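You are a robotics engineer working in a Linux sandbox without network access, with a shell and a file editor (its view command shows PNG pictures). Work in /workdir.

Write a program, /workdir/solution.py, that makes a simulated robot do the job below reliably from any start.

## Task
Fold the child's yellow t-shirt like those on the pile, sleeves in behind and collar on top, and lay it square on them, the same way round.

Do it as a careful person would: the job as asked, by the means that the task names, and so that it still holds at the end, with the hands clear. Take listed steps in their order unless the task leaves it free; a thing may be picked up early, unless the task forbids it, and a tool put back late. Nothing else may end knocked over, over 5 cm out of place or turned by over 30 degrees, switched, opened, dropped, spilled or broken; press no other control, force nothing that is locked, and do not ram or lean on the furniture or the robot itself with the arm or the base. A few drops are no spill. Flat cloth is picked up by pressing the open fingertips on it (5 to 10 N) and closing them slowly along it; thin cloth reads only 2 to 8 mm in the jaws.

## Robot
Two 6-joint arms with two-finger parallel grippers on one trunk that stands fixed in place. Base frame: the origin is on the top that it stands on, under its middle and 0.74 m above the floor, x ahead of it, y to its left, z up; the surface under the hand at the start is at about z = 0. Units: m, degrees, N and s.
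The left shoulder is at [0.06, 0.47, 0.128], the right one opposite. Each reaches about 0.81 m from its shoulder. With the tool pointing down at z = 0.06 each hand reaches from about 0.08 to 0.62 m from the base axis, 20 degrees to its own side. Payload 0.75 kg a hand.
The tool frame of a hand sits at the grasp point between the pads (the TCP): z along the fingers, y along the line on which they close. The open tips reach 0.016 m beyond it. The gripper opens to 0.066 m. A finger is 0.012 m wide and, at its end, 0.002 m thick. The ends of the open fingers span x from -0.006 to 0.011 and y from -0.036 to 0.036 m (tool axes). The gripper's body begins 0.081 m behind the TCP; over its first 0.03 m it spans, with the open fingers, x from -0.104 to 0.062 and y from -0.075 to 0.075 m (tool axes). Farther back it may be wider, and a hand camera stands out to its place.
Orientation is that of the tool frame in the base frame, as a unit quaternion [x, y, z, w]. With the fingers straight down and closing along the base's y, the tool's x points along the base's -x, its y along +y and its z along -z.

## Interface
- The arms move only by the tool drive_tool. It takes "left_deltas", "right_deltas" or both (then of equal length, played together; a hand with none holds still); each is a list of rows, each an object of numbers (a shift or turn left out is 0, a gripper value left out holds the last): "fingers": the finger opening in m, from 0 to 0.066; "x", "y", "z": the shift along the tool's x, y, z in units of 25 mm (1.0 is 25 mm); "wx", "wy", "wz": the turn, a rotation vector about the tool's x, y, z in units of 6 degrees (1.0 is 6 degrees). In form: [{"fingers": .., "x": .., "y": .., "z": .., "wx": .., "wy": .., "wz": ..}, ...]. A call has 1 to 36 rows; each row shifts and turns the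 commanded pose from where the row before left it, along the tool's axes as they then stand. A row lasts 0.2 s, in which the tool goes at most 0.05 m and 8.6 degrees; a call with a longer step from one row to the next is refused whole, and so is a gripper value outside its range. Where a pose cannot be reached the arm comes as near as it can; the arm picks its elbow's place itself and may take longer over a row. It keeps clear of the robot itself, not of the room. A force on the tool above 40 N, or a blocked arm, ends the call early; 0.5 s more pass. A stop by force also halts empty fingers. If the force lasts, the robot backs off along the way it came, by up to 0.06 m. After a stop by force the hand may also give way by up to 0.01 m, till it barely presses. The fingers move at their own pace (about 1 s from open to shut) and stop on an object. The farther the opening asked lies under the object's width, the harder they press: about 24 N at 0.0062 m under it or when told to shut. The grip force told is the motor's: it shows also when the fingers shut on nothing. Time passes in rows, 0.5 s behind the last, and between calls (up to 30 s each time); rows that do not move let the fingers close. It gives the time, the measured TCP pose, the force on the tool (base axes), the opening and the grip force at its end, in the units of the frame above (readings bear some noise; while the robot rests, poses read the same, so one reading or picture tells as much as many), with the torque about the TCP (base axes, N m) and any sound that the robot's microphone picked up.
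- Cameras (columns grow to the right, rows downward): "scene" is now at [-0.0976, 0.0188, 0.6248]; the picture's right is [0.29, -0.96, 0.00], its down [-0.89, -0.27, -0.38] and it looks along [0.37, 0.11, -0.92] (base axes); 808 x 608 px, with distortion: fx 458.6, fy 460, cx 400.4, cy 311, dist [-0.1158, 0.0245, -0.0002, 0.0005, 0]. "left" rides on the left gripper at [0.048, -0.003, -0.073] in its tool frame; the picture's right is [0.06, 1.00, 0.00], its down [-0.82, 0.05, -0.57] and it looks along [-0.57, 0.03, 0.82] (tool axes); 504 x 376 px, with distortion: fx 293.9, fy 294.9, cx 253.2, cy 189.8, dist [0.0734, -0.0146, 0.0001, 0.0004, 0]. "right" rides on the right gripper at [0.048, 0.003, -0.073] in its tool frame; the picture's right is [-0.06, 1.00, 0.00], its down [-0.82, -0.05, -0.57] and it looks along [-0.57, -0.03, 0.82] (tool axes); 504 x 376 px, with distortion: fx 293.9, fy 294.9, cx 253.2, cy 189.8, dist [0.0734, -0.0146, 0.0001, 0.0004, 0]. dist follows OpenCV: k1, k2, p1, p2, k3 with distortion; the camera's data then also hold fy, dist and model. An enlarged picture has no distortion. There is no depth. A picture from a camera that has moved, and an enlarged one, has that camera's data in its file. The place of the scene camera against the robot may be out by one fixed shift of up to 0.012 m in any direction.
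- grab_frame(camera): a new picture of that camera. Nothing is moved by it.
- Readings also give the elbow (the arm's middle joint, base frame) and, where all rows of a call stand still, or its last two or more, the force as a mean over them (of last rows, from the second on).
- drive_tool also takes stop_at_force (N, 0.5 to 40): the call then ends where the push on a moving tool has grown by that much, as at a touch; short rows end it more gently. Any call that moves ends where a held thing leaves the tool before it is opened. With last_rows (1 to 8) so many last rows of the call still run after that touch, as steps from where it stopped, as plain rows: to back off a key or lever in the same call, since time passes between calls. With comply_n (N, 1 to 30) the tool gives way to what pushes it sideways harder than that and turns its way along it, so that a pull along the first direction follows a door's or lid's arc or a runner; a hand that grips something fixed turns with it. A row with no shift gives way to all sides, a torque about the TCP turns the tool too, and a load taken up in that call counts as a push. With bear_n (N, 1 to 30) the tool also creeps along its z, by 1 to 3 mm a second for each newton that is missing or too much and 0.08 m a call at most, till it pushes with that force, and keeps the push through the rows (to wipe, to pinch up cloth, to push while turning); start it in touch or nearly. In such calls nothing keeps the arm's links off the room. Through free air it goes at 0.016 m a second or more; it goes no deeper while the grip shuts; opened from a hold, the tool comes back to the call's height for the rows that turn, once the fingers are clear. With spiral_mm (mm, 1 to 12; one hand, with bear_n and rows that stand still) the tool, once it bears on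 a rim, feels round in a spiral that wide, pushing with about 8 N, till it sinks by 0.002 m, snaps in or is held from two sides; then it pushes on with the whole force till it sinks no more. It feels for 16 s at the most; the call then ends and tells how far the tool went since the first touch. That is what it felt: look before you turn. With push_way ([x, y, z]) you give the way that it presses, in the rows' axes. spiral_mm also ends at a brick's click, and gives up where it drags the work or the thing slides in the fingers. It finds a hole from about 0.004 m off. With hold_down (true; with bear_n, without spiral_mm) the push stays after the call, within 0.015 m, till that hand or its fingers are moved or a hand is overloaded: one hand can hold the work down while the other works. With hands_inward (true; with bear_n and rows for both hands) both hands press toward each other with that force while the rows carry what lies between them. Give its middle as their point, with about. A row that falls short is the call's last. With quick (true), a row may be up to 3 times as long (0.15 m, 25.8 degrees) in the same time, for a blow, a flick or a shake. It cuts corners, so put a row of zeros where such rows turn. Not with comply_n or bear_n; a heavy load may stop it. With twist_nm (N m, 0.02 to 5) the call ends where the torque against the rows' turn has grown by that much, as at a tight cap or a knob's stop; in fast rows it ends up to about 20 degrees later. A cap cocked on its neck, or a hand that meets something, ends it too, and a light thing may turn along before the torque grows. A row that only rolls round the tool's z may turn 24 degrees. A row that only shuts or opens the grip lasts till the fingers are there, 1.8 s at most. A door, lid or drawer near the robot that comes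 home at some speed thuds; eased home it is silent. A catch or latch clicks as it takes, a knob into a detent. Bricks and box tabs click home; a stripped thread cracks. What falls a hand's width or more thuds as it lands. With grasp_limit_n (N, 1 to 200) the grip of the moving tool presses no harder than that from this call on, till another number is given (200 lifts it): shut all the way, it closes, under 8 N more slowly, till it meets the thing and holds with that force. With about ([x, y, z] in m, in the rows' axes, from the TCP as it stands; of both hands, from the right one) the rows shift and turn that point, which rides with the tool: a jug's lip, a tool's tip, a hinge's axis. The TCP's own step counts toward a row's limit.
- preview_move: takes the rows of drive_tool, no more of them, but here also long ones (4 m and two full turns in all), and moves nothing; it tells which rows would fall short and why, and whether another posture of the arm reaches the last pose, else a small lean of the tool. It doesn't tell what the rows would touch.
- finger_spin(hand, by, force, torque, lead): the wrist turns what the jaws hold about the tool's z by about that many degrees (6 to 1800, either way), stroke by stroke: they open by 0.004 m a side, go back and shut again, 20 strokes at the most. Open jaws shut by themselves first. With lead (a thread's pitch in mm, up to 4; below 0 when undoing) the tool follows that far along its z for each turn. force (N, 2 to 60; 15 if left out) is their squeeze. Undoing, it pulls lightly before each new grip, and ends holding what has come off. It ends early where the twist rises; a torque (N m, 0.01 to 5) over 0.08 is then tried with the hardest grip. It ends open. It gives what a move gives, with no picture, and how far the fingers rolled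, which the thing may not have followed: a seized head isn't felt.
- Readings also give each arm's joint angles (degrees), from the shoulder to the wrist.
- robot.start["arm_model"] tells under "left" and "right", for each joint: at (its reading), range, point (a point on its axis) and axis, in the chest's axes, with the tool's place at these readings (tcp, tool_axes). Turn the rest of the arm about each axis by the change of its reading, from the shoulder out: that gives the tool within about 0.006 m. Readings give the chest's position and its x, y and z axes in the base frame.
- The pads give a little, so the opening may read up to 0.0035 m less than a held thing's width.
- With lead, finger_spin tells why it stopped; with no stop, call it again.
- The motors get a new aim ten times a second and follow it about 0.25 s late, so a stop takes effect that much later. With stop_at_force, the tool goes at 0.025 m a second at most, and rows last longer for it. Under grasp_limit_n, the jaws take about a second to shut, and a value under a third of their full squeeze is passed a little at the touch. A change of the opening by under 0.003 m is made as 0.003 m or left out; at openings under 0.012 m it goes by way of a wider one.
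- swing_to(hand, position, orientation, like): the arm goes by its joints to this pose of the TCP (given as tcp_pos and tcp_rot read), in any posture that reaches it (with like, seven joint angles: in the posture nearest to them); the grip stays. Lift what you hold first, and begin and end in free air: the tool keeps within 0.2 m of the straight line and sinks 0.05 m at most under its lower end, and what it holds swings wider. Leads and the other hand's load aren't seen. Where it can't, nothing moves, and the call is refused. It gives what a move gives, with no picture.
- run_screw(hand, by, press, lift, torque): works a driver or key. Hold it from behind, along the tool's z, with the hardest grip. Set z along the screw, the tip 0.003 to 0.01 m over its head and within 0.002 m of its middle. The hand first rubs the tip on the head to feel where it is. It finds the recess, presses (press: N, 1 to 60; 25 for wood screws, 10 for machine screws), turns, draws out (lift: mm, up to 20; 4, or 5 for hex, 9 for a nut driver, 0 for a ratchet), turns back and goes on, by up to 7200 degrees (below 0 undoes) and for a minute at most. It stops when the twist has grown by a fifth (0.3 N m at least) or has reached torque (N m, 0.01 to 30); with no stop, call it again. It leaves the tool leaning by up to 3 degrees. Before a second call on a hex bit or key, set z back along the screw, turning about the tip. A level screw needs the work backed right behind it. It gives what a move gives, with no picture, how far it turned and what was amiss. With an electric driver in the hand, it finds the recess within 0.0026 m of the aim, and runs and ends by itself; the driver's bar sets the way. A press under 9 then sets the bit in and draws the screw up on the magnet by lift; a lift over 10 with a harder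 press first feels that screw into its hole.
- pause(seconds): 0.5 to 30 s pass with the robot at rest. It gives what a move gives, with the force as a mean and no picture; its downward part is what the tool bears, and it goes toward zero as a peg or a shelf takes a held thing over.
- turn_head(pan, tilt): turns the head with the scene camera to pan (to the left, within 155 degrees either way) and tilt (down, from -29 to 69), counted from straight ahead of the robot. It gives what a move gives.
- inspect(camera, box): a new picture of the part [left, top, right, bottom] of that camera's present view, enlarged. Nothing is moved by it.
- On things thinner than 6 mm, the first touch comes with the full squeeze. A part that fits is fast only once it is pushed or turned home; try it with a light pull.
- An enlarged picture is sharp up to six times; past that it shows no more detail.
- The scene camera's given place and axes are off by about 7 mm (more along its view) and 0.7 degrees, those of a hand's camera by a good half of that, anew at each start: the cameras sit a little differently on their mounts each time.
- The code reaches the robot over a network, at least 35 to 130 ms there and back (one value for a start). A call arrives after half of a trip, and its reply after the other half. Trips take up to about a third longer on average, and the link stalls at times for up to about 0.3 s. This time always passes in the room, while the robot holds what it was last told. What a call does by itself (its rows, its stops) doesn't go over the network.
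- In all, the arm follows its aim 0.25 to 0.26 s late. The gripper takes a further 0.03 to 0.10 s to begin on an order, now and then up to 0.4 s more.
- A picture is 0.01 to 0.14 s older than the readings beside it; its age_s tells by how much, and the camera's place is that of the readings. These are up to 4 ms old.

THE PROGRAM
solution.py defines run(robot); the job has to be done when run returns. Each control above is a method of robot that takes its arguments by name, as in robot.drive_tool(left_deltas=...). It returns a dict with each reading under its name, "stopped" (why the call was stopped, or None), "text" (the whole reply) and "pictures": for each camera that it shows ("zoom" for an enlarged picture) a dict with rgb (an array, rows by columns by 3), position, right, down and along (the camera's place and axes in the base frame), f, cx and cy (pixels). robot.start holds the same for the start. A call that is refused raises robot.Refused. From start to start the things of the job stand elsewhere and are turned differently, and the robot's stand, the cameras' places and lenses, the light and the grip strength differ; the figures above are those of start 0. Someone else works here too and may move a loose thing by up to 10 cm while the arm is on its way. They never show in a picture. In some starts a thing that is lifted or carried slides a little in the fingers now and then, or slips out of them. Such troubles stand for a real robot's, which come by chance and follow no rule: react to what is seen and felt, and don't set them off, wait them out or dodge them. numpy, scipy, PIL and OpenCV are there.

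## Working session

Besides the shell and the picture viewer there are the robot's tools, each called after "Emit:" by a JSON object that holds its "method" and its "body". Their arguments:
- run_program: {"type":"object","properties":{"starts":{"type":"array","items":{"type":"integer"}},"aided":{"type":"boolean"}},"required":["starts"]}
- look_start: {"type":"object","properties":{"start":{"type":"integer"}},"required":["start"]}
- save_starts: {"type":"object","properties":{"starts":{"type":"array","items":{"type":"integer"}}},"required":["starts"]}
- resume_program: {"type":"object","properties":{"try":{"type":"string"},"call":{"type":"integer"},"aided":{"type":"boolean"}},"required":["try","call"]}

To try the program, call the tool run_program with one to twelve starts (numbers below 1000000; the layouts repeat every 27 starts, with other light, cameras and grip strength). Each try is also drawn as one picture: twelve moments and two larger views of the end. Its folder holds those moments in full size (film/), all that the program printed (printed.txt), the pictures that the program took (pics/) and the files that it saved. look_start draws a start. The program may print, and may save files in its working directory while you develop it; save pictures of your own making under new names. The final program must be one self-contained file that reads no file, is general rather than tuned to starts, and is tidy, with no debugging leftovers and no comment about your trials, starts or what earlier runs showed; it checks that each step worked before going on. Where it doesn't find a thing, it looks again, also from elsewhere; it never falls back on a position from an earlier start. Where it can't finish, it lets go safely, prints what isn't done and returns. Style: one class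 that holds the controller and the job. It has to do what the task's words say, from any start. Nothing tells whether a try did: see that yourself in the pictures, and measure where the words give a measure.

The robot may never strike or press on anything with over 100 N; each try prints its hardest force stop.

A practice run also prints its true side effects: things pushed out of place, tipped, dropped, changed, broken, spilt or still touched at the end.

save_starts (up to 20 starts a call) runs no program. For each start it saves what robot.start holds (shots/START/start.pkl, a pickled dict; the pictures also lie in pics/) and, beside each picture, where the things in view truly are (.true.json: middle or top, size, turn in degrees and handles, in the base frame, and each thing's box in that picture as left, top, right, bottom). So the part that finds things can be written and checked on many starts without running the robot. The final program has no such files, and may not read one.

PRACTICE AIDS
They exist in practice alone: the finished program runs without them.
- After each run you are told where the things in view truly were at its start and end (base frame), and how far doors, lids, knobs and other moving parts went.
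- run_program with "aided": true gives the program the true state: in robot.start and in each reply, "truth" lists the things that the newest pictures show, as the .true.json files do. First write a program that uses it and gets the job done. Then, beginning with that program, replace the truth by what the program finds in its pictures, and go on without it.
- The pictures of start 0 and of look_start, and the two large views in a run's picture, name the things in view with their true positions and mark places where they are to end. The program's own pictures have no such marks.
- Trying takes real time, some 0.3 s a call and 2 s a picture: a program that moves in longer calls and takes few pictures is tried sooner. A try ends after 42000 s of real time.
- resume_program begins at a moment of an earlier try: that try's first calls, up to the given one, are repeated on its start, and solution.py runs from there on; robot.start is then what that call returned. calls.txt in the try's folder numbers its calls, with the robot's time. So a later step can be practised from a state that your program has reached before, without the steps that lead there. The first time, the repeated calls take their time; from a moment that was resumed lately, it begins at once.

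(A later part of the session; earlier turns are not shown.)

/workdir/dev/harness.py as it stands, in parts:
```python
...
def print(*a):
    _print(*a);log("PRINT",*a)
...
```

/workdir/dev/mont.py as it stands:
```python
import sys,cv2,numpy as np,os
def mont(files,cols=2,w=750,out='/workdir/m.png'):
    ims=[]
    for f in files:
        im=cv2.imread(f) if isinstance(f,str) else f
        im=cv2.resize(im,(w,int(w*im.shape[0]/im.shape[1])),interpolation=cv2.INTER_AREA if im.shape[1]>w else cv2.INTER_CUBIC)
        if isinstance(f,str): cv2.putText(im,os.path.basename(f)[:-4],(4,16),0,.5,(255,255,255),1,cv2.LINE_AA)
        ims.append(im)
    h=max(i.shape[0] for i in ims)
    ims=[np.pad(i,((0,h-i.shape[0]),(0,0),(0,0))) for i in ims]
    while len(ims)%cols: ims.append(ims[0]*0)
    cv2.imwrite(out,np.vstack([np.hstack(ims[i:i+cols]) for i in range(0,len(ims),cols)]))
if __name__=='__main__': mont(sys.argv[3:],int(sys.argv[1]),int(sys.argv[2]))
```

View /workdir/m.png

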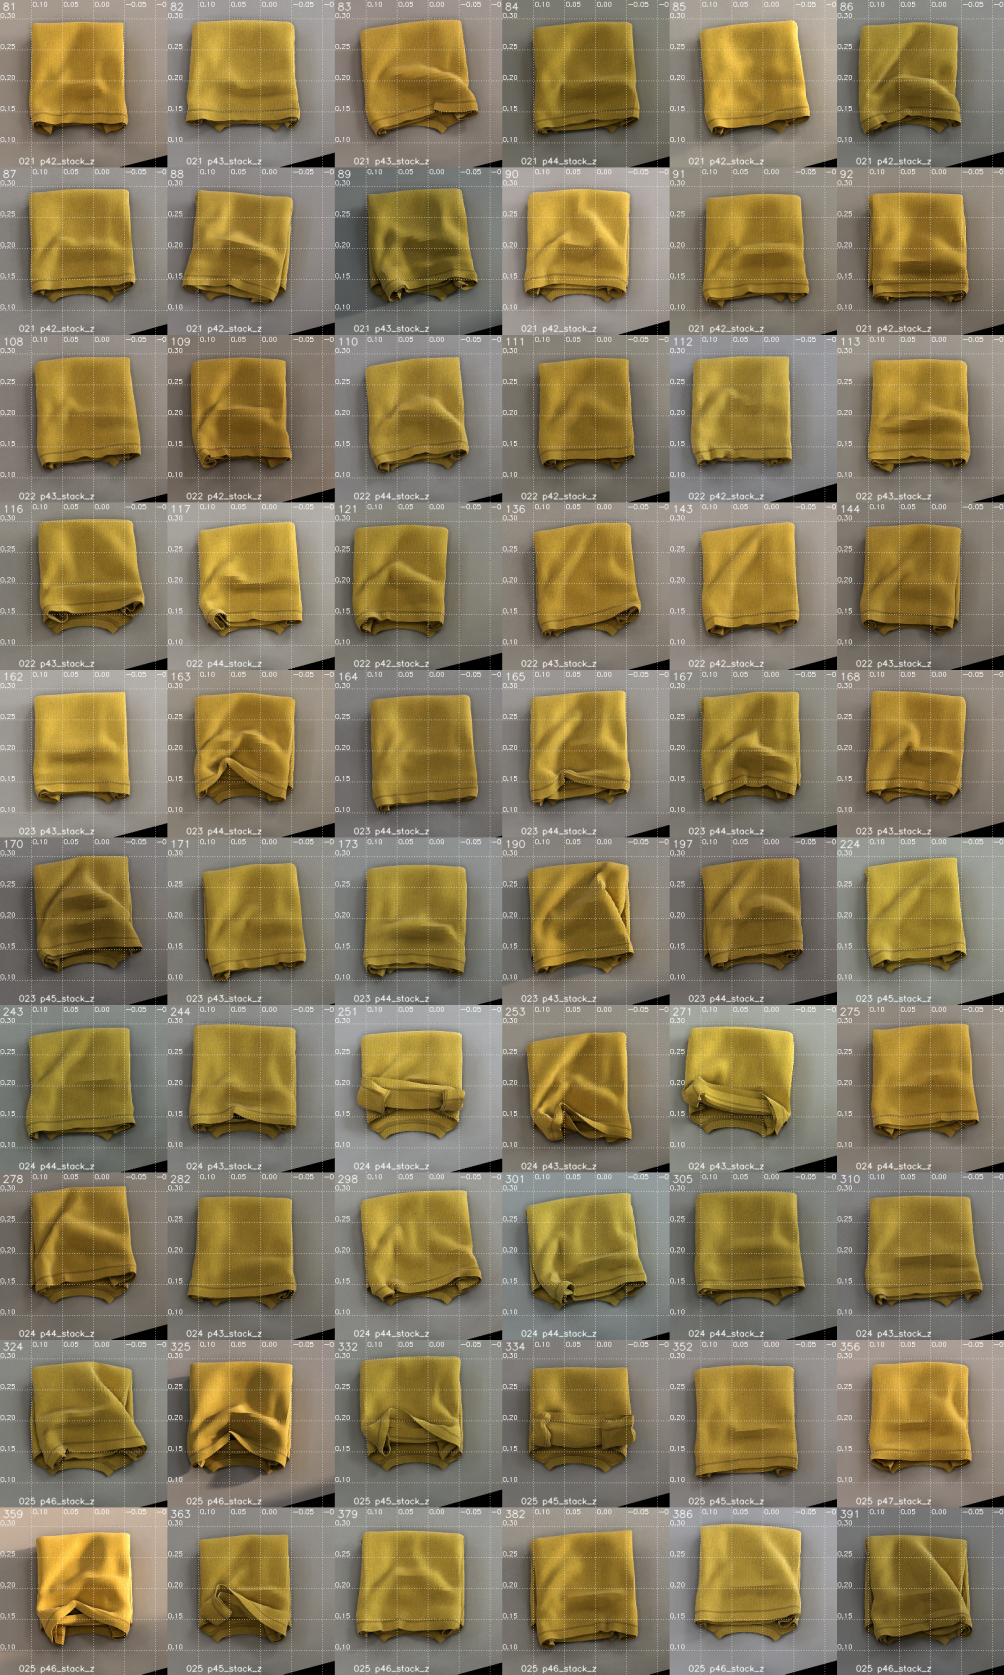

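```bash
cd /workdir; for r in 021_start81 022_start108 023_start162 024_start243 025_start324; do echo "=== $r"; grep -E "^(HEM_|FOLD_A|SIDE_INSET|STRIP_Z|FLAT_Z|INSET|SPREAD)" runs/$r/solution.py; done; ex(){ awk '/def take_hem|def fold_in_half|def lay_hem/{p=1} /laying it on the pile|def take_packet|def laying_path/{p=0} p' $1 | sed '/^class X/,$d'; }; ex runs/022_start108/solution.py | head -60; echo ......; diff <(ex runs/023_start162/solution.py| head -50) <(ex runs/025_start324/solution.py | head -50)
```

```text
=== 021_start81
FLAT_Z, STRIP_Z, PACKET_Z = 0.002, 0.008, 0.015     # height of the shirt's outline: open, sides in, halved
=== 022_start108
FLAT_Z, STRIP_Z, PACKET_Z = 0.002, 0.008, 0.015     # height of the shirt's outline: open, sides in, halved
=== 023_start162
FLAT_Z, STRIP_Z, PACKET_Z = 0.002, 0.008, 0.015     # height of the shirt's outline: open, sides in, halved
HEM_INSET, SIDE_INSET = 0.013, 0.016    # where the hem's corners are pinched
FOLD_ALLOWANCE = 0.016                  # the chest half gets this much more than half of the length
=== 024_start243
FLAT_Z, STRIP_Z, PACKET_Z = 0.002, 0.008, 0.015     # height of the shirt's outline: open, sides in, halved
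HEM_INSET, SIDE_INSET = 0.013, 0.016    # where the hem's corners are pinched
FOLD_ALLOWANCE = 0.016                  # the chest half gets this much more than half of the length
=== 025_start324
FLAT_Z, STRIP_Z, PACKET_Z = 0.002, 0.008, 0.015     # height of the shirt's outline: open, sides in, halved
HEM_INSET, SIDE_INSET = 0.013, 0.016    # where the hem's corners are pinched
FOLD_ALLOWANCE = 0.016                  # the chest half gets this much more than half of the length
    def take_hem(self, strip):
        """Pinches both corners of the hem, spreads them and draws the strip straight, away from the trunk."""
        along, across, yaw, grips = strip["along"], strip["across"], bearing(strip["along"]), {}
        for hand, side in SIDES.items():
            corner = self.edge(GRID[strip["mask"]], along, side, 0.85, 0.95)[0]
            grip = corner + ((strip["end"] - corner) @ along - self.INSET) * along - self.SIDE_IN * side * across
            grips[hand] = grip, fingers_down(yaw + 90 * side, 15, yaw - 90 * side)
        self.touch_down(grips, self.HEM_OPEN, self.HEM_FORCE, strip["mask"], STRIP_Z)
        self.shut(HANDS)
        draw = np.clip(0.11 - strip["collar"][0], 0.01, 0.05) * along + 0.012 * UP
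        self.move({hand: (grips[hand][0] + draw + self.SPREAD * side * across, None, None)
                   for hand, side in SIDES.items()}, 0.015)

    def lay_hem(self, strip):
        """Carries the held hem over to its mirror image in a line square across the middle of the strip."""
        mask = self.cloth(self.close_up(GRID[strip["mask"]], 0.06), STRIP_Z)
        shoulders, waist = self.centre_line(mask, strip["along"], (0.12, 0.26), (0.43, 0.57))
        along = heading(bearing(waist - shoulders))
        across = np.cross(UP, along)
        middle = shoulders + (((GRID[mask] - shoulders) @ along).min() + strip["length"] / 2 + self.LONGER) * along
        apart = (self.goal["left"][0] - self.goal["right"][0]) @ across
        self.note('AXIS', bearing(along), middle, apart)
        paths = {}
        for hand, side in SIDES.items():
            start, axes = self.goal[hand]
            end = middle - ((start - middle) @ along) * along + side * apart / 2 * across + self.HEM_Z * UP
            paths[hand] = [(point, axes, None) for point, _ in self.arch(start, end, self.HEM_ARCH, 20)]
        self.follow(paths)
        self.release(HANDS, 0.045)
        self.shift(HANDS, 0.07 * UP - 0.02 * along)
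        self.park()

    def fold_in_half(self):
        strip = self.measure_folded(STRIP_Z)
        if strip["length"] > self.pile["length"] + 0.04:
            self.take_hem(strip)
            self.lay_hem(strip)
        require(self.measure_folded(PACKET_Z)["length"] < self.pile["length"] + 0.04, "the hem has not come over")

    def fold_in_half(s):
        s.checkpoint('two');super().fold_in_half()
    def stack(s):
        s.checkpoint('half');super().stack();s.measure_laid();s.checkpoint('laid');s.evaluate()
def run(robot):
    import os
    s=X(robot);v=V[int(os.getcwd().split('start')[-1].split('_')[0])%len(V)];log(v);s.__dict__.update(v);s.run()
V=[dict(RELAY=0),dict(RELAY=1)]
......
47c47
<     s=X(robot);v=V[int(os.getcwd().split('start')[-1].split('_')[0])%len(V)];log(v);globals().update(v);s.run()
---
>     s=X(robot);v=V[int(os.getcwd().split('start')[-1].split('_')[0])//27%len(V)];log(v);globals().update(v);s.run()
49c49
< V=[dict(SKEW_GAIN=0.0,DRAG=.022),dict(SKEW_GAIN=0.6,DRAG=.022),dict(SKEW_GAIN=0.0,DRAG=.034),dict(SKEW_GAIN=0.6,DRAG=.034)]
---
> V=[dict(SLEEVE_SLACK=.09,CREASE_ALLOWANCE=0,FLARE=-.012),dict(SLEEVE_SLACK=.09,CREASE_ALLOWANCE=-.002,FLARE=.003),dict(SLEEVE_SLACK=.094,CREASE_ALLOWANCE=0,FLARE=-.027)]
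```

```bash
cd /workdir; grep -nE "INSET *=|HEM_OPEN *=|HEM_Z *=|LONGER *=|SPREAD *=|HEM_ARCH *=|HEM_FORCE *=|SIDE_IN *=" runs/022_start108/solution.py | head; ex(){ awk '/def '$2'\(/{p=1;print;next} /^    def /{p=0} p' $1; }; for f in touch_down press shut release follow arch aim rows rectangle; do diff <(ex runs/022_start108/solution.py $f) <(ex runs/025_start324/solution.py $f) > /tmp/d || { echo "--- $f"; cat /tmp/d; }; done | cut -c1-170 | head -120
```

```text
535:    SPREAD, HEM_SHORT, INSET, SIDE_IN, HEM_ARCH, HEM_OPEN = 0.008, 0.082, 0.013, 0.016, 0.14, 0.036
536:    HEM_Z, LONGER, HEM_FORCE = 0.04, 0.016, 4.0
--- follow
9c9,10
<                 misses = [max(np.linalg.norm(self.goal[hand][0] - points[hand][0]) for hand in paths) for points in part]
---
>                 misses = [max(np.linalg.norm(self.goal[hand][0] - points[hand][0]) for hand in paths)
>                           for points in part]
--- rectangle
3c3
<         left, right = (self.edge(GRID[mask], along, side, 0.2, 0.85)[0] for side in (1, -1))
---
>         left, right = (self.edge(GRID[mask], along, side, 0.2, 0.85)[0] for side in SIDES.values())
```

```bash
cd /workdir; for s in 025_start334 025_start352 025_start363; do echo == $s; awk '/CHECKPOINT two/{p=1} /CHECKPOINT half/{p=0} p' runs/$s/log.txt | grep -v "pic\|TRUTH" | cut -c1-150; done
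```

```text
== 025_start334
== CHECKPOINT two call 95
FOLDED length=0.3487 width=0.1562 jut=0.0164 collar=[64 18  0] end=[412  27   0] ang=1.5 L [80 78 77 78 78 77 78] R [-78 -79 -78 -76 -78 -79 -79]
#98 touch_dow l t129 r833 [397  88  92] e [-1  0  2] F [-7.3, 8.5, -1.4] op 35.9 
#98 touch_dow r t129 r833 [403 -37  92] e [ 2 -1  2] F [-7.1, -8.5, -2.5] op 35.9 
#99 touch_dow l t130 r834 [397  89  42] e [-1  1  2] F [0.6, 0.0, 3.6] op 35.9 
#99 touch_dow r t130 r834 [401 -38  41] e [ 0 -2  1] F [-0.2, 0.7, 3.3] op 35.9 
#100 settle l t131 r834 [396  89  38] e [-1  1 -2] F [-1.8, 3.0, 2.2] op 35.9 
#102 touch_dow l t133 r852 [400  84   2] e [ 2 -4  6] F [0.1, 0.7, 9.2] op 35.9 
#102 touch_dow r t133 r852 [402 -35   2] e [1 2 6] F [1.3, 1.2, 8.3] op 35.9 
#103 shut l t138 r1014 [400  84   2] e [ 2 -4  6] F [-2.7, 3.2, 8.2] op 6.3 
#103 shut r t138 r1014 [398 -32   2] e [-3  5  6] F [-2.9, -2.6, 7.5] op 4.0 
#104 take_hem l t140 r1054 [441  95  13] e [-2 -3  1] F [-10.4, 5.9, 1.2] op 5.3 
#104 take_hem r t140 r1054 [443 -38  14] e [-5  5  2] F [-8.7, -6.9, 0.7] op 3.4 
#106 lay_hem l t145 r1182 [185  98  41] e [ 2 -1  1] F [0.9, -2.7, 4.2] op 3.4 
#106 lay_hem r t145 r1182 [177 -42  41] e [ 2 -1  1] F [0.6, 0.2, 2.9] op 3.4 
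#107 release l t146 r1224 [185  99  40] e [1 0 0] F [-1.3, 1.7, 0.0] op 44.9 
#107 release r t146 r1224 [176 -43  40] e [ 2 -1  0] F [-0.4, 0.7, 2.8] op 44.7 
#108 lay_hem l t148 r1251 [165 101 111] e [1 1 1] F [0.9, -0.5, -5.1] op 44.9 
#108 lay_hem r t148 r1251 [155 -43 109] e [ 1 -1 -1] F [0.7, 0.6, -4.8] op 44.7 
FOLDED length=0.1675 width=0.1626 jut=0.0065 collar=[118  23   0] end=[285  25   0] ang=0.5 L [82 83 82 81 80 80 79] R [-73 -87 -84 -84 -79 -77 -77]
== 025_start352
== CHECKPOINT two call 93
FOLDED length=0.3510 width=0.1609 jut=0.0160 collar=[62 20  0] end=[413  26   0] ang=1.0 L [78 78 78 81 82 82 84] R [-76 -78 -78 -80 -82 -83 -84]
#96 touch_dow l t120 r724 [400  93  93] e [1 0 3] F [-6.7, 7.0, -1.5] op 36.0 
#96 touch_dow r t120 r724 [403 -41  92] e [2 1 2] F [-7.4, -8.5, -0.7] op 35.8 
#97 touch_dow l t121 r724 [400  94  41] e [1 1 1] F [1.7, -1.6, 3.9] op 36.0 
#97 touch_dow r t121 r724 [402 -42  41] e [1 0 1] F [0.7, -0.4, 2.3] op 35.8 
#99 touch_dow l t123 r746 [402  91   1] e [ 3 -1  5] F [0.8, -0.8, 7.1] op 36.0 
#99 touch_dow r t123 r746 [404 -38   6] e [ 2  4 10] F [-0.6, -0.9, 10.6] op 35.9 
#100 shut l t124 r795 [399  89   1] e [ 0 -4  5] F [-1.8, 1.0, 7.6] op 3.7 
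#100 shut r t124 r795 [399 -35   6] e [-2  7 10] F [-2.1, -2.0, 10.8] op 3.9 
#101 take_hem l t126 r837 [443  95  16] e [-4 -7  4] F [-8.1, 5.2, 1.5] op 3.6 
#101 take_hem r t126 r837 [444 -40  15] e [-6  9  3] F [-9.2, -5.5, 1.0] op 3.7 
#103 lay_hem l t131 r980 [177 101  41] e [ 0 -3  1] F [1.7, -3.7, 3.5] op 3.6 
#103 lay_hem r t131 r980 [173 -42  42] e [2 4 2] F [0.7, 4.2, 4.4] op 3.7 
#104 release l t132 r1015 [176 104  39] e [ 0  0 -1] F [-0.4, -2.8, 3.1] op 45.2 
#104 release r t132 r1015 [172 -45  39] e [ 1  1 -1] F [0.1, 0.1, 2.6] op 44.6 
#105 lay_hem l t134 r1050 [158 105 110] e [1 1 0] F [0.4, 0.4, -5.7] op 45.2 
#105 lay_hem r t134 r1050 [153 -49 110] e [ 2 -3  0] F [0.4, 0.6, -4.9] op 44.6 
FOLDED length=0.1800 width=0.1590 jut=0.0034 collar=[109  26   0] end=[289  30   0] ang=1.2 L [81 83 78 78 78 79 80] R [-82 -81 -80 -78 -79 -78 -79]
== 025_start363
== CHECKPOINT two call 96
FOLDED length=0.3456 width=0.1450 jut=0.0145 collar=[71 20  0] end=[417  23   0] ang=0.5 L [74 73 72 72 73 72 73] R [-74 -73 -72 -72 -72 -73 -73]
#99 touch_dow l t125 r910 [404  77  91] e [ 0 -4  1] F [-7.4, 7.9, -1.5] op 36.0 
#99 touch_dow r t125 r910 [404 -33  92] e [-1  1  2] F [-8.8, -9.9, -1.1] op 36.0 
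#100 touch_dow l t126 r911 [403  78  41] e [-1 -2  1] F [0.6, -1.2, 2.6] op 36.0 
#100 touch_dow r t126 r911 [404 -34  42] e [-1  0  2] F [1.6, 2.1, 3.6] op 36.0 
#102 touch_dow l t128 r937 [404  77   4] e [ 1 -3  8] F [-3.4, 2.9, 7.9] op 36.0 
#102 touch_dow r t128 r937 [406 -31   5] e [1 3 9] F [-0.3, 0.1, 9.9] op 36.3 
#103 shut l t130 r991 [403  74   4] e [-1 -6  8] F [-1.6, 0.1, 8.1] op 4.3 
#103 shut r t130 r991 [401 -27   5] e [-3  7  9] F [0.3, 1.4, 9.9] op 3.6 
#104 take_hem l t131 r1025 [439  82  16] e [-3 -6  4] F [-7.9, 5.2, 0.7] op 4.3 
#104 take_hem r t131 r1025 [437 -36  14] e [-6  6  2] F [-9.5, -7.7, 0.1] op 3.6 
#106 lay_hem l t136 r1154 [176  88  43] e [ 3 -4  3] F [1.1, -3.9, 2.3] op 4.3 
#106 lay_hem r t136 r1154 [169 -38  41] e [-1  0  1] F [0.2, 4.0, 2.9] op 3.6 
#107 release l t137 r1185 [175  90  40] e [ 2 -2  0] F [0.7, -1.3, 2.1] op 45.5 
#107 release r t137 r1185 [168 -41  39] e [-2 -3 -1] F [0.3, -0.6, 2.6] op 44.6 
#108 lay_hem l t138 r1219 [155  93 111] e [2 1 1] F [1.8, 0.9, -4.3] op 45.5 
#108 lay_hem r t138 r1219 [151 -40 111] e [ 0 -2  1] F [0.8, -0.1, -5.3] op 44.6 
FOLDED length=0.1727 width=0.1447 jut=0.0016 collar=[113  25   0] end=[286  28   0] ang=1.0 L [74 73 73 73 71 72 72] R [-73 -73 -73 -72 -73 -71 -70]
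```

```bash
cd /workdir; for s in 023_start163 024_start251 024_start253 024_start271 025_start325 025_start332 025_start334 025_start359 025_start363; do echo $s $(grep -m1 " lay_hem l" runs/$s/log.txt | cut -c1-90) "|" $(grep " shut " runs/$s/log.txt | sed -n 3,4p | awk '{print $NF}'); done; sed -n 98,106p runs/026_start409/calls.txt | tr '\n' ';'; sed -n 108,118p runs/026_start410/calls.txt | tr '\n' ';'
cat > dev/r1.py <<'E'
import numpy as np,cv2
from scipy.spatial.transform import Rotation
def run(robot):
    st=robot.start;n=[0]
    R={h:Rotation.from_quat(st[h+'_tcp_rot']).as_matrix() for h in('left','right')}
    def go(rows):
        d={}
        for h,s in(('left',1),('right',-1)):
            d[h+'_deltas']=[dict(zip('xyz',(R[h].T@np.array([x,s*y,z])/.025).round(4).tolist()),fingers=f) for x,y,z,f in rows]
        return robot.drive_tool(**d)
    def pic(t):
        o=robot.inspect(camera='scene',box=[330,290,600,492]);cv2.imwrite(f's{n[0]}_{t}.png',next(iter(o['pictures'].values()))['rgb'][:,:,::-1]);n[0]+=1
    pic('held')
    robot.drive_tool(left_deltas=[dict(fingers=.014)],right_deltas=[dict(fingers=.014)]);pic('loose')
    go([(-.007,0,0,.026),(-.007,0,0,.038),(-.007,0,0,.05),(-.012,0,0,.05),(-.012,0,0.002,.05)]);pic('wiped')
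    go([(-.005,0,.015,.05),(0,0,.025,.05),(0,0,.03,.05),(0,.04,.02,.05),(0,.04,.0,.05),(0,.04,.0,.05)]);pic('end')
E
cp dev/r1.py solution.py
```

```text
023_start163 #101 lay_hem l t132 r1156 [178 99 40] e [3 0 0] F [1.7, -3.5, 2.7] op 3.7 | 3.7 2.8
024_start251 #106 lay_hem l t141 r1265 [180 99 42] e [ 2 -3 2] F [1.0, -2.4, 3.6] op 4.5 | 4.5 6.7
024_start253 #98 lay_hem l t131 r933 [181 98 43] e [ 4 -1 3] F [0.7, -2.5, 3.4] op 3.1 | 3.1 3.3
024_start271 #98 lay_hem l t132 r1034 [194 114 42] e [2 0 2] F [1.4, -2.5, 3.2] op 4.8 | 5.0 3.1
025_start325 #102 lay_hem l t136 r1083 [180 108 42] e [2 0 2] F [0.9, -3.3, 3.5] op 4.6 | 4.6 3.0
025_start332 #109 lay_hem l t142 r1141 [182 92 41] e [3 0 1] F [1.3, -3.0, 2.6] op 3.6 | 3.6 3.1
025_start334 #106 lay_hem l t145 r1182 [185 98 41] e [ 2 -1 1] F [0.9, -2.7, 4.2] op 3.4 | 6.3 4.0
025_start359 #110 lay_hem l t137 r1121 [173 80 41] e [ 3 -3 1] F [1.9, -4.5, 3.8] op 3.5 | 3.5 3.2
025_start363 #106 lay_hem l t136 r1154 [176 88 43] e [ 3 -4 3] F [1.1, -3.9, 2.3] op 4.3 | 4.3 3.6
98 124.8 s grab_frame;99 126.4 s drive_tool;100 132.0 s drive_tool;101 133.4 s drive_tool;102 133.5 s inspect;103 138.3 s drive_tool;104 139.6 s drive_tool;105 141.0 s drive_tool;106 145.7 s drive_tool;108 134.6 s grab_frame;109 136.3 s drive_tool;110 142.0 s drive_tool;111 143.5 s drive_tool;112 143.6 s inspect;113 148.4 s drive_tool;114 149.9 s drive_tool;115 151.4 s drive_tool;116 156.1 s drive_tool;117 156.2 s grab_frame;118 156.5 s inspect;
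```

Emit:
{"method": "resume_program", "body": {"try": "025_start334", "call": 106, "aided": true}}

```text
start 334: the program ran to its end; ended at 155 s after 7 calls; force stops 0; side effects: none; picture: runs/027_start334/film.png
truly, at the start (base frame, m): yellow t-shirt middle [0.241, 0.02, 0.002], its own corners (two of the hem, then the upper outer ends) [[0.423, 0.155, 0.002], [0.424, -0.114, 0.005], [0.154, -0.189, 0.003], [0.153, 0.229, 0.003]], the middle of its top edge [0.081, 0.02, 0.002], 100% lying open; folded pink t-shirt middle [0.279, 0.386, 0.03], turned 71.0 degrees; folded teal t-shirt middle [0.285, 0.399, 0.01], turned 68.0 degrees
truly, at the end (base frame, m): yellow t-shirt middle [0.215, 0.023, 0.013], its own corners (two of the hem, then the upper outer ends) [[0.15, 0.053, 0.031], [0.108, -0.028, 0.013], [0.206, 0.069, 0.01], [0.212, -0.013, 0.006]], the middle of its top edge [0.138, 0.029, 0.002], 27% lying open; folded pink t-shirt middle [0.279, 0.386, 0.03], turned 71.0 degrees; folded teal t-shirt middle [0.285, 0.399, 0.01], turned 68.0 degrees
```

Emit:
{"method": "resume_program", "body": {"try": "025_start363", "call": 106, "aided": true}}

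```text
start 363: the program ran to its end; ended at 145 s after 7 calls; force stops 0; side effects: none; picture: runs/028_start363/film.png
truly, at the start (base frame, m): yellow t-shirt middle [0.241, 0.02, 0.002], its own corners (two of the hem, then the upper outer ends) [[0.423, 0.155, 0.002], [0.424, -0.114, 0.005], [0.154, -0.189, 0.003], [0.153, 0.229, 0.003]], the middle of its top edge [0.081, 0.02, 0.002], 100% lying open; folded pink t-shirt middle [0.327, 0.365, 0.03], turned 90.0 degrees; folded teal t-shirt middle [0.33, 0.375, 0.01], turned 88.0 degrees
truly, at the end (base frame, m): yellow t-shirt middle [0.205, 0.026, 0.012], its own corners (two of the hem, then the upper outer ends) [[0.103, 0.066, 0.017], [0.113, -0.028, 0.005], [0.195, 0.077, 0.011], [0.201, -0.025, 0.008]], the middle of its top edge [0.127, 0.025, 0.002], 27% lying open; folded pink t-shirt middle [0.327, 0.365, 0.03], turned 90.0 degrees; folded teal t-shirt middle [0.33, 0.375, 0.01], turned 88.0 degrees
```

```bash
cd /workdir; python3 dev/mont.py 4 450 runs/027_start334/s?_*.png runs/028_start363/s?_*.png
```

```text
(no output)
```

View /workdir/m.png

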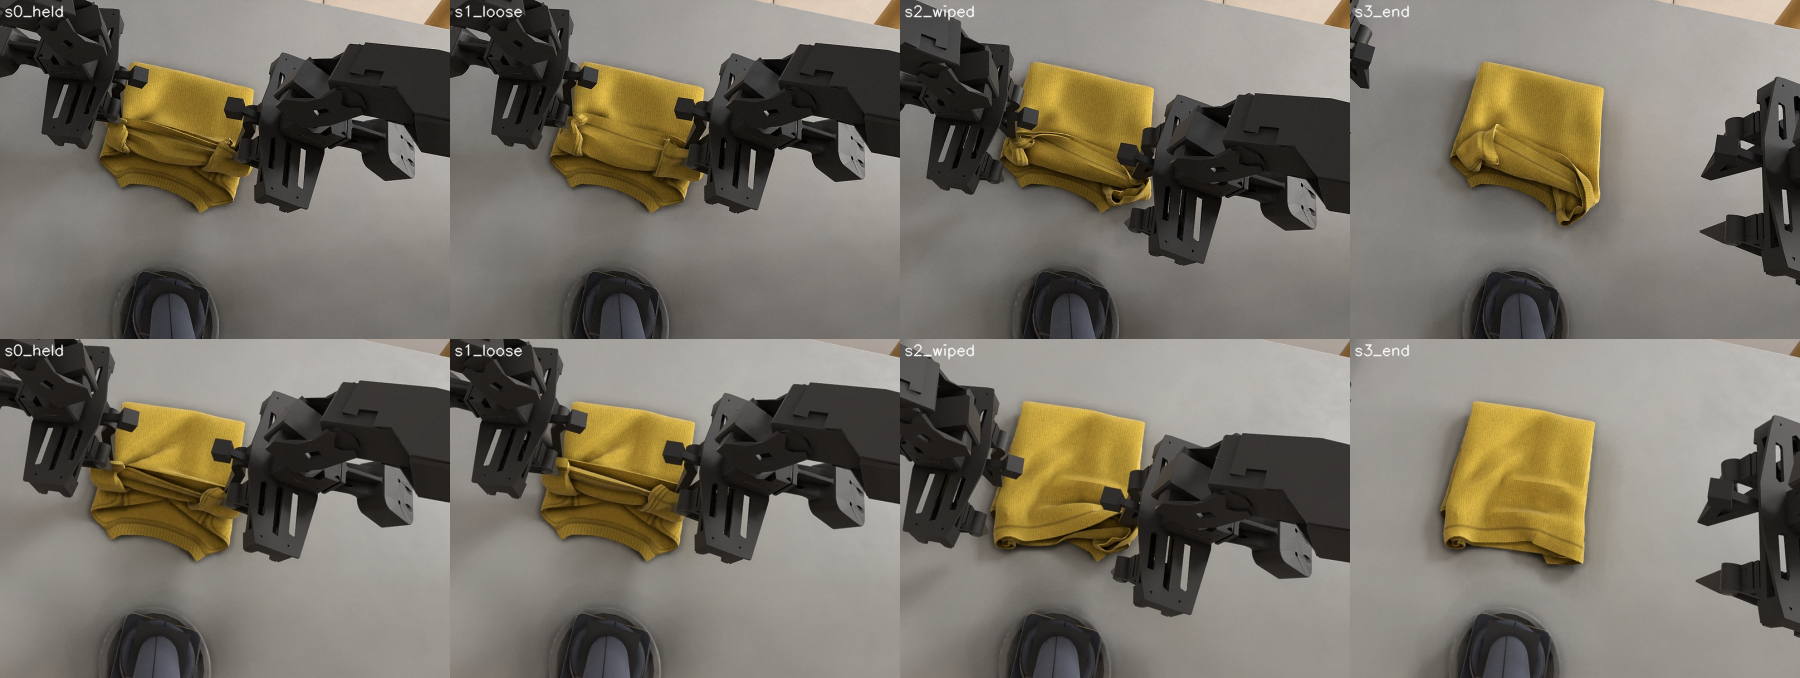

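```bash
cd /workdir; python3 - <<'E'
s=open('dev/r1.py').read()
a=s.index("    pic('held')")
s=s[:a]+"""    pic('held')
    robot.drive_tool(left_deltas=[dict(fingers=.066)],right_deltas=[dict(fingers=.066)]);pic('loose')
    go([(0,0,-.008,.066)]+[(-.012,0,0,.066)]*5);pic('wiped')
    go([(-.003,0,.015,.066),(0,0,.025,.066),(0,0,.03,.066),(0.02,.04,.02,.066),(0.02,.04,.0,.066),(0.02,.04,.0,.066)]);pic('end')
"""
s=s.replace("return robot.drive_tool(**d)","o=robot.drive_tool(**d);print(o['left_tcp_pos'],o['right_tcp_pos'],o['left_ft_force'],o['right_ft_force'],o['stopped'],'reach' in o['text'])")
open('dev/r2.py','w').write(s)
E
cp dev/r2.py solution.py
```

```text
(no output)
```

Emit:
{"method": "resume_program", "body": {"try": "025_start334", "call": 106}}

```text
start 334: the program ran to its end; ended at 151 s after 7 calls; force stops 0; side effects: none; picture: runs/029_start334/film.png
truly, at the start (base frame, m): yellow t-shirt middle [0.241, 0.02, 0.002], its own corners (two of the hem, then the upper outer ends) [[0.423, 0.155, 0.002], [0.424, -0.114, 0.005], [0.154, -0.189, 0.003], [0.153, 0.229, 0.003]], the middle of its top edge [0.081, 0.02, 0.002], 100% lying open; folded pink t-shirt middle [0.279, 0.386, 0.03], turned 71.0 degrees; folded teal t-shirt middle [0.285, 0.399, 0.01], turned 68.0 degrees
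truly, at the end (base frame, m): yellow t-shirt middle [0.213, 0.023, 0.012], its own corners (two of the hem, then the upper outer ends) [[0.14, 0.05, 0.025], [0.105, -0.026, 0.005], [0.206, 0.069, 0.01], [0.211, -0.014, 0.006]], the middle of its top edge [0.138, 0.029, 0.002], 27% lying open; folded pink t-shirt middle [0.279, 0.386, 0.03], turned 71.0 degrees; folded teal t-shirt middle [0.285, 0.399, 0.01], turned 68.0 degrees
[0.1252, 0.1029, 0.0445] [0.119, -0.0512, 0.0391] [3.5, -7.6, -1.9] [1.5, 7.3, -2.8] None False
[0.1791, 0.2203, 0.1382] [0.1722, -0.1686, 0.1348] [1.8, -5.1, 1.1] [2.8, 6.8, 0.5] None False
```

Emit:
{"method": "resume_program", "body": {"try": "025_start363", "call": 106}}

```text
start 363: the program ran to its end; ended at 141 s after 7 calls; force stops 0; side effects: none; picture: runs/030_start363/film.png
truly, at the start (base frame, m): yellow t-shirt middle [0.241, 0.02, 0.002], its own corners (two of the hem, then the upper outer ends) [[0.423, 0.155, 0.002], [0.424, -0.114, 0.005], [0.154, -0.189, 0.003], [0.153, 0.229, 0.003]], the middle of its top edge [0.081, 0.02, 0.002], 100% lying open; folded pink t-shirt middle [0.327, 0.365, 0.03], turned 90.0 degrees; folded teal t-shirt middle [0.33, 0.375, 0.01], turned 88.0 degrees
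truly, at the end (base frame, m): yellow t-shirt middle [0.205, 0.027, 0.012], its own corners (two of the hem, then the upper outer ends) [[0.103, 0.071, 0.017], [0.111, -0.024, 0.005], [0.195, 0.077, 0.01], [0.201, -0.025, 0.008]], the middle of its top edge [0.127, 0.025, 0.002], 27% lying open; folded pink t-shirt middle [0.327, 0.365, 0.03], turned 90.0 degrees; folded teal t-shirt middle [0.33, 0.375, 0.01], turned 88.0 degrees
[0.1182, 0.1037, 0.0384] [0.1095, -0.0453, 0.0352] [2.2, -7.3, -2.0] [1.6, 9.3, -2.0] None False
[0.1671, 0.2179, 0.1276] [0.1683, -0.1618, 0.1335] [3.6, -18.7, -4.1] [1.8, 7.4, 1.4] None False
```

Emit:
{"method": "resume_program", "body": {"try": "024_start251", "call": 106}}

```text
start 251: the program ran to its end; ended at 147 s after 7 calls; force stops 0; side effects: none; picture: runs/031_start251/film.png
truly, at the start (base frame, m): yellow t-shirt middle [0.241, 0.02, 0.002], its own corners (two of the hem, then the upper outer ends) [[0.424, 0.155, 0.002], [0.423, -0.114, 0.005], [0.154, -0.189, 0.003], [0.154, 0.229, 0.003]], the middle of its top edge [0.081, 0.02, 0.002], 100% lying open; folded pink t-shirt middle [0.237, 0.358, 0.03], turned 66.0 degrees; folded teal t-shirt middle [0.244, 0.368, 0.01], turned 64.0 degrees
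truly, at the end (base frame, m): yellow t-shirt middle [0.217, 0.023, 0.012], its own corners (two of the hem, then the upper outer ends) [[0.114, 0.082, 0.005], [0.119, -0.037, 0.003], [0.219, 0.064, 0.011], [0.219, -0.026, 0.01]], the middle of its top edge [0.136, 0.022, 0.002], 30% lying open; folded pink t-shirt middle [0.237, 0.358, 0.03], turned 66.0 degrees; folded teal t-shirt middle [0.244, 0.368, 0.01], turned 64.0 degrees
[0.1236, 0.1016, 0.044] [0.1209, -0.0624, 0.0347] [3.0, -7.3, -1.9] [2.4, 7.9, -2.3] None False
[0.1781, 0.2163, 0.141] [0.1761, -0.1774, 0.1326] [2.6, -6.4, 0.1] [2.2, 5.8, 0.5] None False
```

Emit:
{"method": "resume_program", "body": {"try": "026_start409", "call": 103}}

```text
start 409: the program ran to its end; ended at 144 s after 7 calls; force stops 0; side effects: none; picture: runs/032_start409/film.png
truly, at the start (base frame, m): yellow t-shirt middle [0.241, 0.02, 0.002], its own corners (two of the hem, then the upper outer ends) [[0.424, 0.155, 0.002], [0.423, -0.114, 0.005], [0.154, -0.189, 0.003], [0.154, 0.229, 0.003]], the middle of its top edge [0.081, 0.02, 0.002], 100% lying open; folded pink t-shirt middle [0.275, 0.416, 0.03], turned 65.0 degrees; folded teal t-shirt middle [0.282, 0.425, 0.01], turned 62.0 degrees
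truly, at the end (base frame, m): yellow t-shirt middle [0.221, 0.032, 0.012], its own corners (two of the hem, then the upper outer ends) [[0.122, 0.102, 0.002], [0.13, -0.024, 0.004], [0.211, 0.069, 0.012], [0.214, -0.001, 0.011]], the middle of its top edge [0.139, 0.036, 0.002], 30% lying open; folded pink t-shirt middle [0.275, 0.416, 0.03], turned 65.0 degrees; folded teal t-shirt middle [0.282, 0.425, 0.01], turned 62.0 degrees
[0.1329, 0.1181, 0.0453] [0.1179, -0.0482, 0.0385] [1.9, -6.8, -1.7] [2.2, 7.3, -2.1] None False
[0.1894, 0.2361, 0.1393] [0.1731, -0.165, 0.1353] [2.0, -4.4, 1.6] [2.5, 6.0, 0.1] None False
```

```bash
cd /workdir; python3 dev/mont.py 4 400 runs/029_*/s?_*.png runs/030_*/s?_*.png runs/031_*/s?_*.png runs/032_*/s?_*.png
```

```text
(no output)
```

View /workdir/m.png

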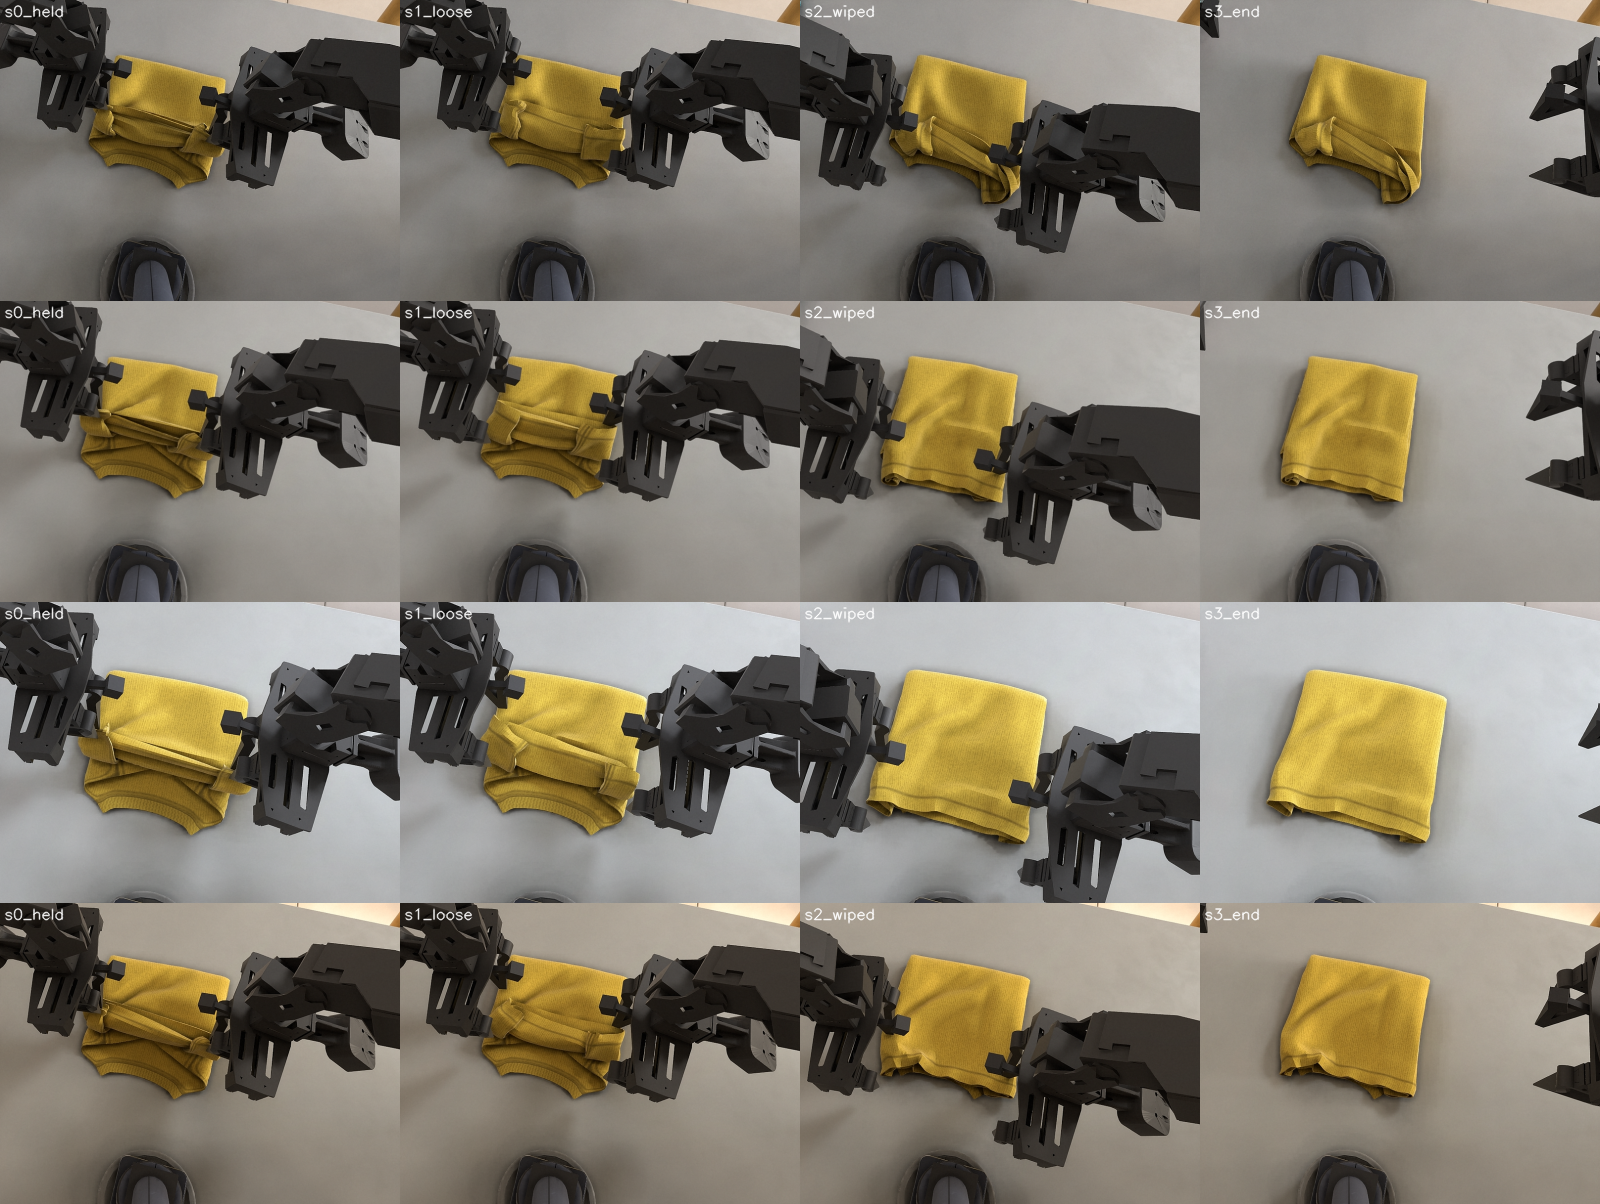

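```bash
cd /workdir; sed -i 's/go(\[(0,0,-.008,.066)\]+/go([(0,-.008,-.004,.066),(0,-.008,-.004,.066)]+/; s/print(o\[.left_tcp_pos.\].*$/pass/' dev/r2.py; cp dev/r2.py solution.py
```

```text
(no output)
```

Emit:
{"method": "resume_program", "body": {"try": "025_start334", "call": 106}}

```text
start 334: the program ran to its end; ended at 151 s after 7 calls; force stops 0; side effects: none; picture: runs/033_start334/film.png
truly, at the start (base frame, m): yellow t-shirt middle [0.241, 0.02, 0.002], its own corners (two of the hem, then the upper outer ends) [[0.423, 0.155, 0.002], [0.424, -0.114, 0.005], [0.154, -0.189, 0.003], [0.153, 0.229, 0.003]], the middle of its top edge [0.081, 0.02, 0.002], 100% lying open; folded pink t-shirt middle [0.279, 0.386, 0.03], turned 71.0 degrees; folded teal t-shirt middle [0.285, 0.399, 0.01], turned 68.0 degrees
truly, at the end (base frame, m): yellow t-shirt middle [0.212, 0.023, 0.012], its own corners (two of the hem, then the upper outer ends) [[0.125, 0.062, 0.012], [0.106, -0.024, 0.004], [0.206, 0.069, 0.011], [0.211, -0.013, 0.006]], the middle of its top edge [0.138, 0.029, 0.002], 28% lying open; folded pink t-shirt middle [0.279, 0.386, 0.03], turned 71.0 degrees; folded teal t-shirt middle [0.285, 0.399, 0.01], turned 68.0 degrees
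```

Emit:
{"method": "resume_program", "body": {"try": "024_start271", "call": 98}}

```text
start 271: the program ran to its end; ended at 138 s after 7 calls; force stops 0; side effects: none; picture: runs/034_start271/film.png
truly, at the start (base frame, m): yellow t-shirt middle [0.241, 0.02, 0.002], its own corners (two of the hem, then the upper outer ends) [[0.423, 0.155, 0.002], [0.424, -0.114, 0.005], [0.154, -0.189, 0.003], [0.153, 0.229, 0.003]], the middle of its top edge [0.081, 0.02, 0.002], 100% lying open; folded pink t-shirt middle [0.255, 0.354, 0.03], turned 64.0 degrees; folded teal t-shirt middle [0.262, 0.363, 0.01], turned 62.0 degrees
truly, at the end (base frame, m): yellow t-shirt middle [0.221, 0.037, 0.011], its own corners (two of the hem, then the upper outer ends) [[0.139, 0.122, 0.004], [0.122, -0.016, 0.002], [0.212, 0.074, 0.014], [0.219, -0.003, 0.006]], the middle of its top edge [0.141, 0.043, 0.002], 31% lying open; folded pink t-shirt middle [0.255, 0.354, 0.03], turned 64.0 degrees; folded teal t-shirt middle [0.262, 0.363, 0.01], turned 62.0 degrees
```

Emit:
{"method": "resume_program", "body": {"try": "025_start359", "call": 110}}

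```text
start 359: the program ran to its end; ended at 143 s after 7 calls; force stops 0; side effects: none; picture: runs/035_start359/film.png
truly, at the start (base frame, m): yellow t-shirt middle [0.241, 0.02, 0.002], its own corners (two of the hem, then the upper outer ends) [[0.424, 0.155, 0.002], [0.423, -0.114, 0.005], [0.154, -0.189, 0.003], [0.154, 0.229, 0.003]], the middle of its top edge [0.081, 0.02, 0.002], 100% lying open; folded pink t-shirt middle [0.237, 0.358, 0.03], turned 66.0 degrees; folded teal t-shirt middle [0.244, 0.368, 0.01], turned 64.0 degrees
truly, at the end (base frame, m): yellow t-shirt middle [0.219, 0.013, 0.012], its own corners (two of the hem, then the upper outer ends) [[0.116, 0.047, 0.003], [0.126, -0.037, 0.007], [0.213, 0.054, 0.013], [0.223, -0.029, 0.01]], the middle of its top edge [0.139, 0.012, 0.002], 27% lying open; folded pink t-shirt middle [0.237, 0.358, 0.03], turned 66.0 degrees; folded teal t-shirt middle [0.244, 0.368, 0.01], turned 64.0 degrees
```

Emit:
{"method": "resume_program", "body": {"try": "026_start409", "call": 103}}

```text
start 409: the program ran to its end; ended at 144 s after 7 calls; force stops 0; side effects: none; picture: runs/036_start409/film.png
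truly, at the start (base frame, m): yellow t-shirt middle [0.241, 0.02, 0.002], its own corners (two of the hem, then the upper outer ends) [[0.424, 0.155, 0.002], [0.423, -0.114, 0.005], [0.154, -0.189, 0.003], [0.154, 0.229, 0.003]], the middle of its top edge [0.081, 0.02, 0.002], 100% lying open; folded pink t-shirt middle [0.275, 0.416, 0.03], turned 65.0 degrees; folded teal t-shirt middle [0.282, 0.425, 0.01], turned 62.0 degrees
truly, at the end (base frame, m): yellow t-shirt middle [0.221, 0.032, 0.012], its own corners (two of the hem, then the upper outer ends) [[0.122, 0.1, 0.002], [0.13, -0.023, 0.005], [0.211, 0.069, 0.012], [0.214, -0.001, 0.01]], the middle of its top edge [0.139, 0.036, 0.002], 29% lying open; folded pink t-shirt middle [0.275, 0.416, 0.03], turned 65.0 degrees; folded teal t-shirt middle [0.282, 0.425, 0.01], turned 62.0 degrees
```

```bash
cd /workdir; python3 dev/mont.py 4 400 runs/03[3-6]_*/s1_*.png runs/03[3-6]_*/s3_*.png
```

```text
(no output)
```

View /workdir/m.png

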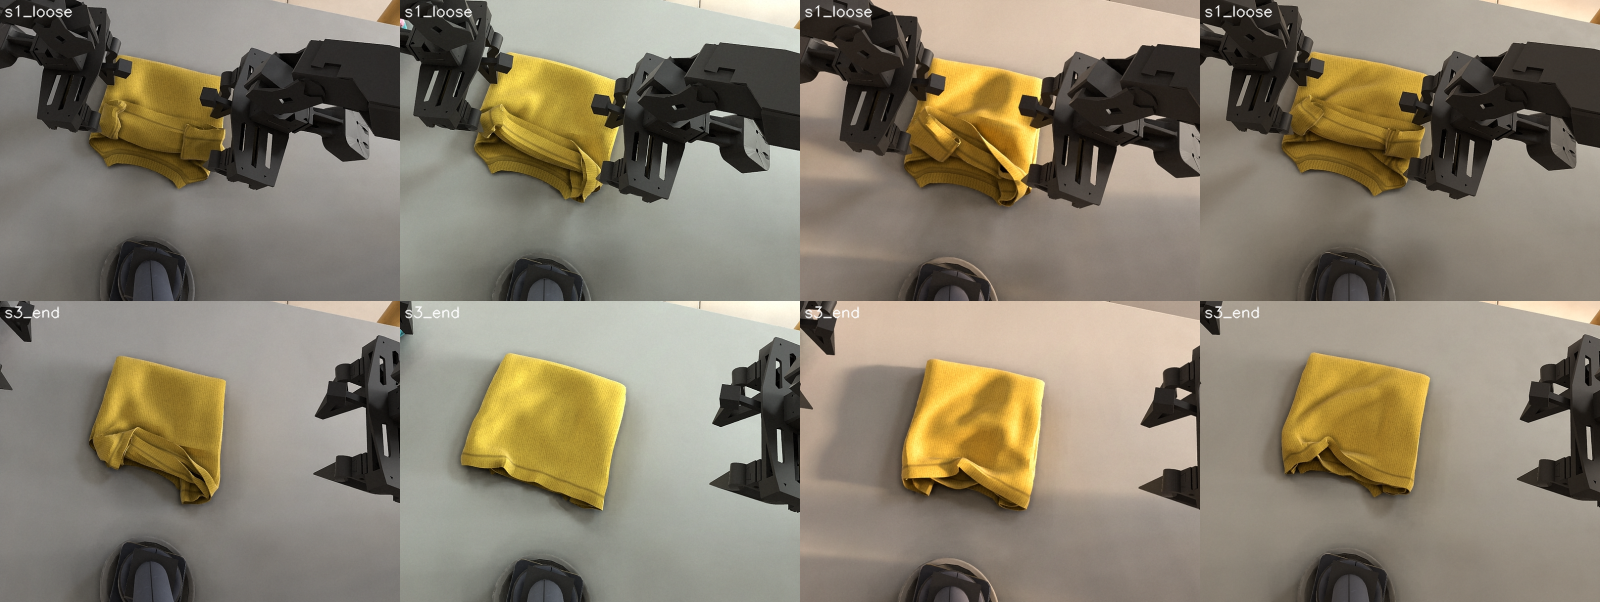

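```bash
cd /workdir; python3 - <<'E'
s=open('dev/r2.py').read()
import re
a=s.index("    go([(0,-.008");b=s.index(";pic('wiped')")
s=s[:a]+"    go([(0,-.008,-.007,.066),(-.012,0,-.001,.066),(-.012,0.002,-.001,.066),(-.012,.005,-.001,.06),(-.012,.006,-.001,.046),(-.012,.006,-.001,.03)])"+s[b:]
s=s.replace("go([(-.003,0,.015,.066),(0,0,.025,.066),(0,0,.03,.066),(0.02,.04,.02,.066),(0.02,.04,.0,.066),(0.02,.04,.0,.066)])","go([(-.003,0,.015,.03),(0,0,.025,.03),(0.01,0,.03,.03),(0.03,.03,.02,.066),(0.03,.035,.0,.066),(0.02,.04,.0,.066)])")
open('dev/r3.py','w').write(s)
E
cp dev/r3.py solution.py
```

```text
(no output)
```

Emit:
{"method": "resume_program", "body": {"try": "025_start334", "call": 106}}

```text
start 334: the program ran to its end; ended at 151 s after 7 calls; force stops 0; side effects: none; picture: runs/037_start334/film.png
truly, at the start (base frame, m): yellow t-shirt middle [0.241, 0.02, 0.002], its own corners (two of the hem, then the upper outer ends) [[0.423, 0.155, 0.002], [0.424, -0.114, 0.005], [0.154, -0.189, 0.003], [0.153, 0.229, 0.003]], the middle of its top edge [0.081, 0.02, 0.002], 100% lying open; folded pink t-shirt middle [0.279, 0.386, 0.03], turned 71.0 degrees; folded teal t-shirt middle [0.285, 0.399, 0.01], turned 68.0 degrees
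truly, at the end (base frame, m): yellow t-shirt middle [0.211, 0.022, 0.012], its own corners (two of the hem, then the upper outer ends) [[0.125, 0.062, 0.009], [0.104, -0.027, 0.004], [0.205, 0.069, 0.01], [0.21, -0.014, 0.006]], the middle of its top edge [0.137, 0.028, 0.002], 28% lying open; folded pink t-shirt middle [0.279, 0.386, 0.03], turned 71.0 degrees; folded teal t-shirt middle [0.285, 0.399, 0.01], turned 68.0 degrees
```

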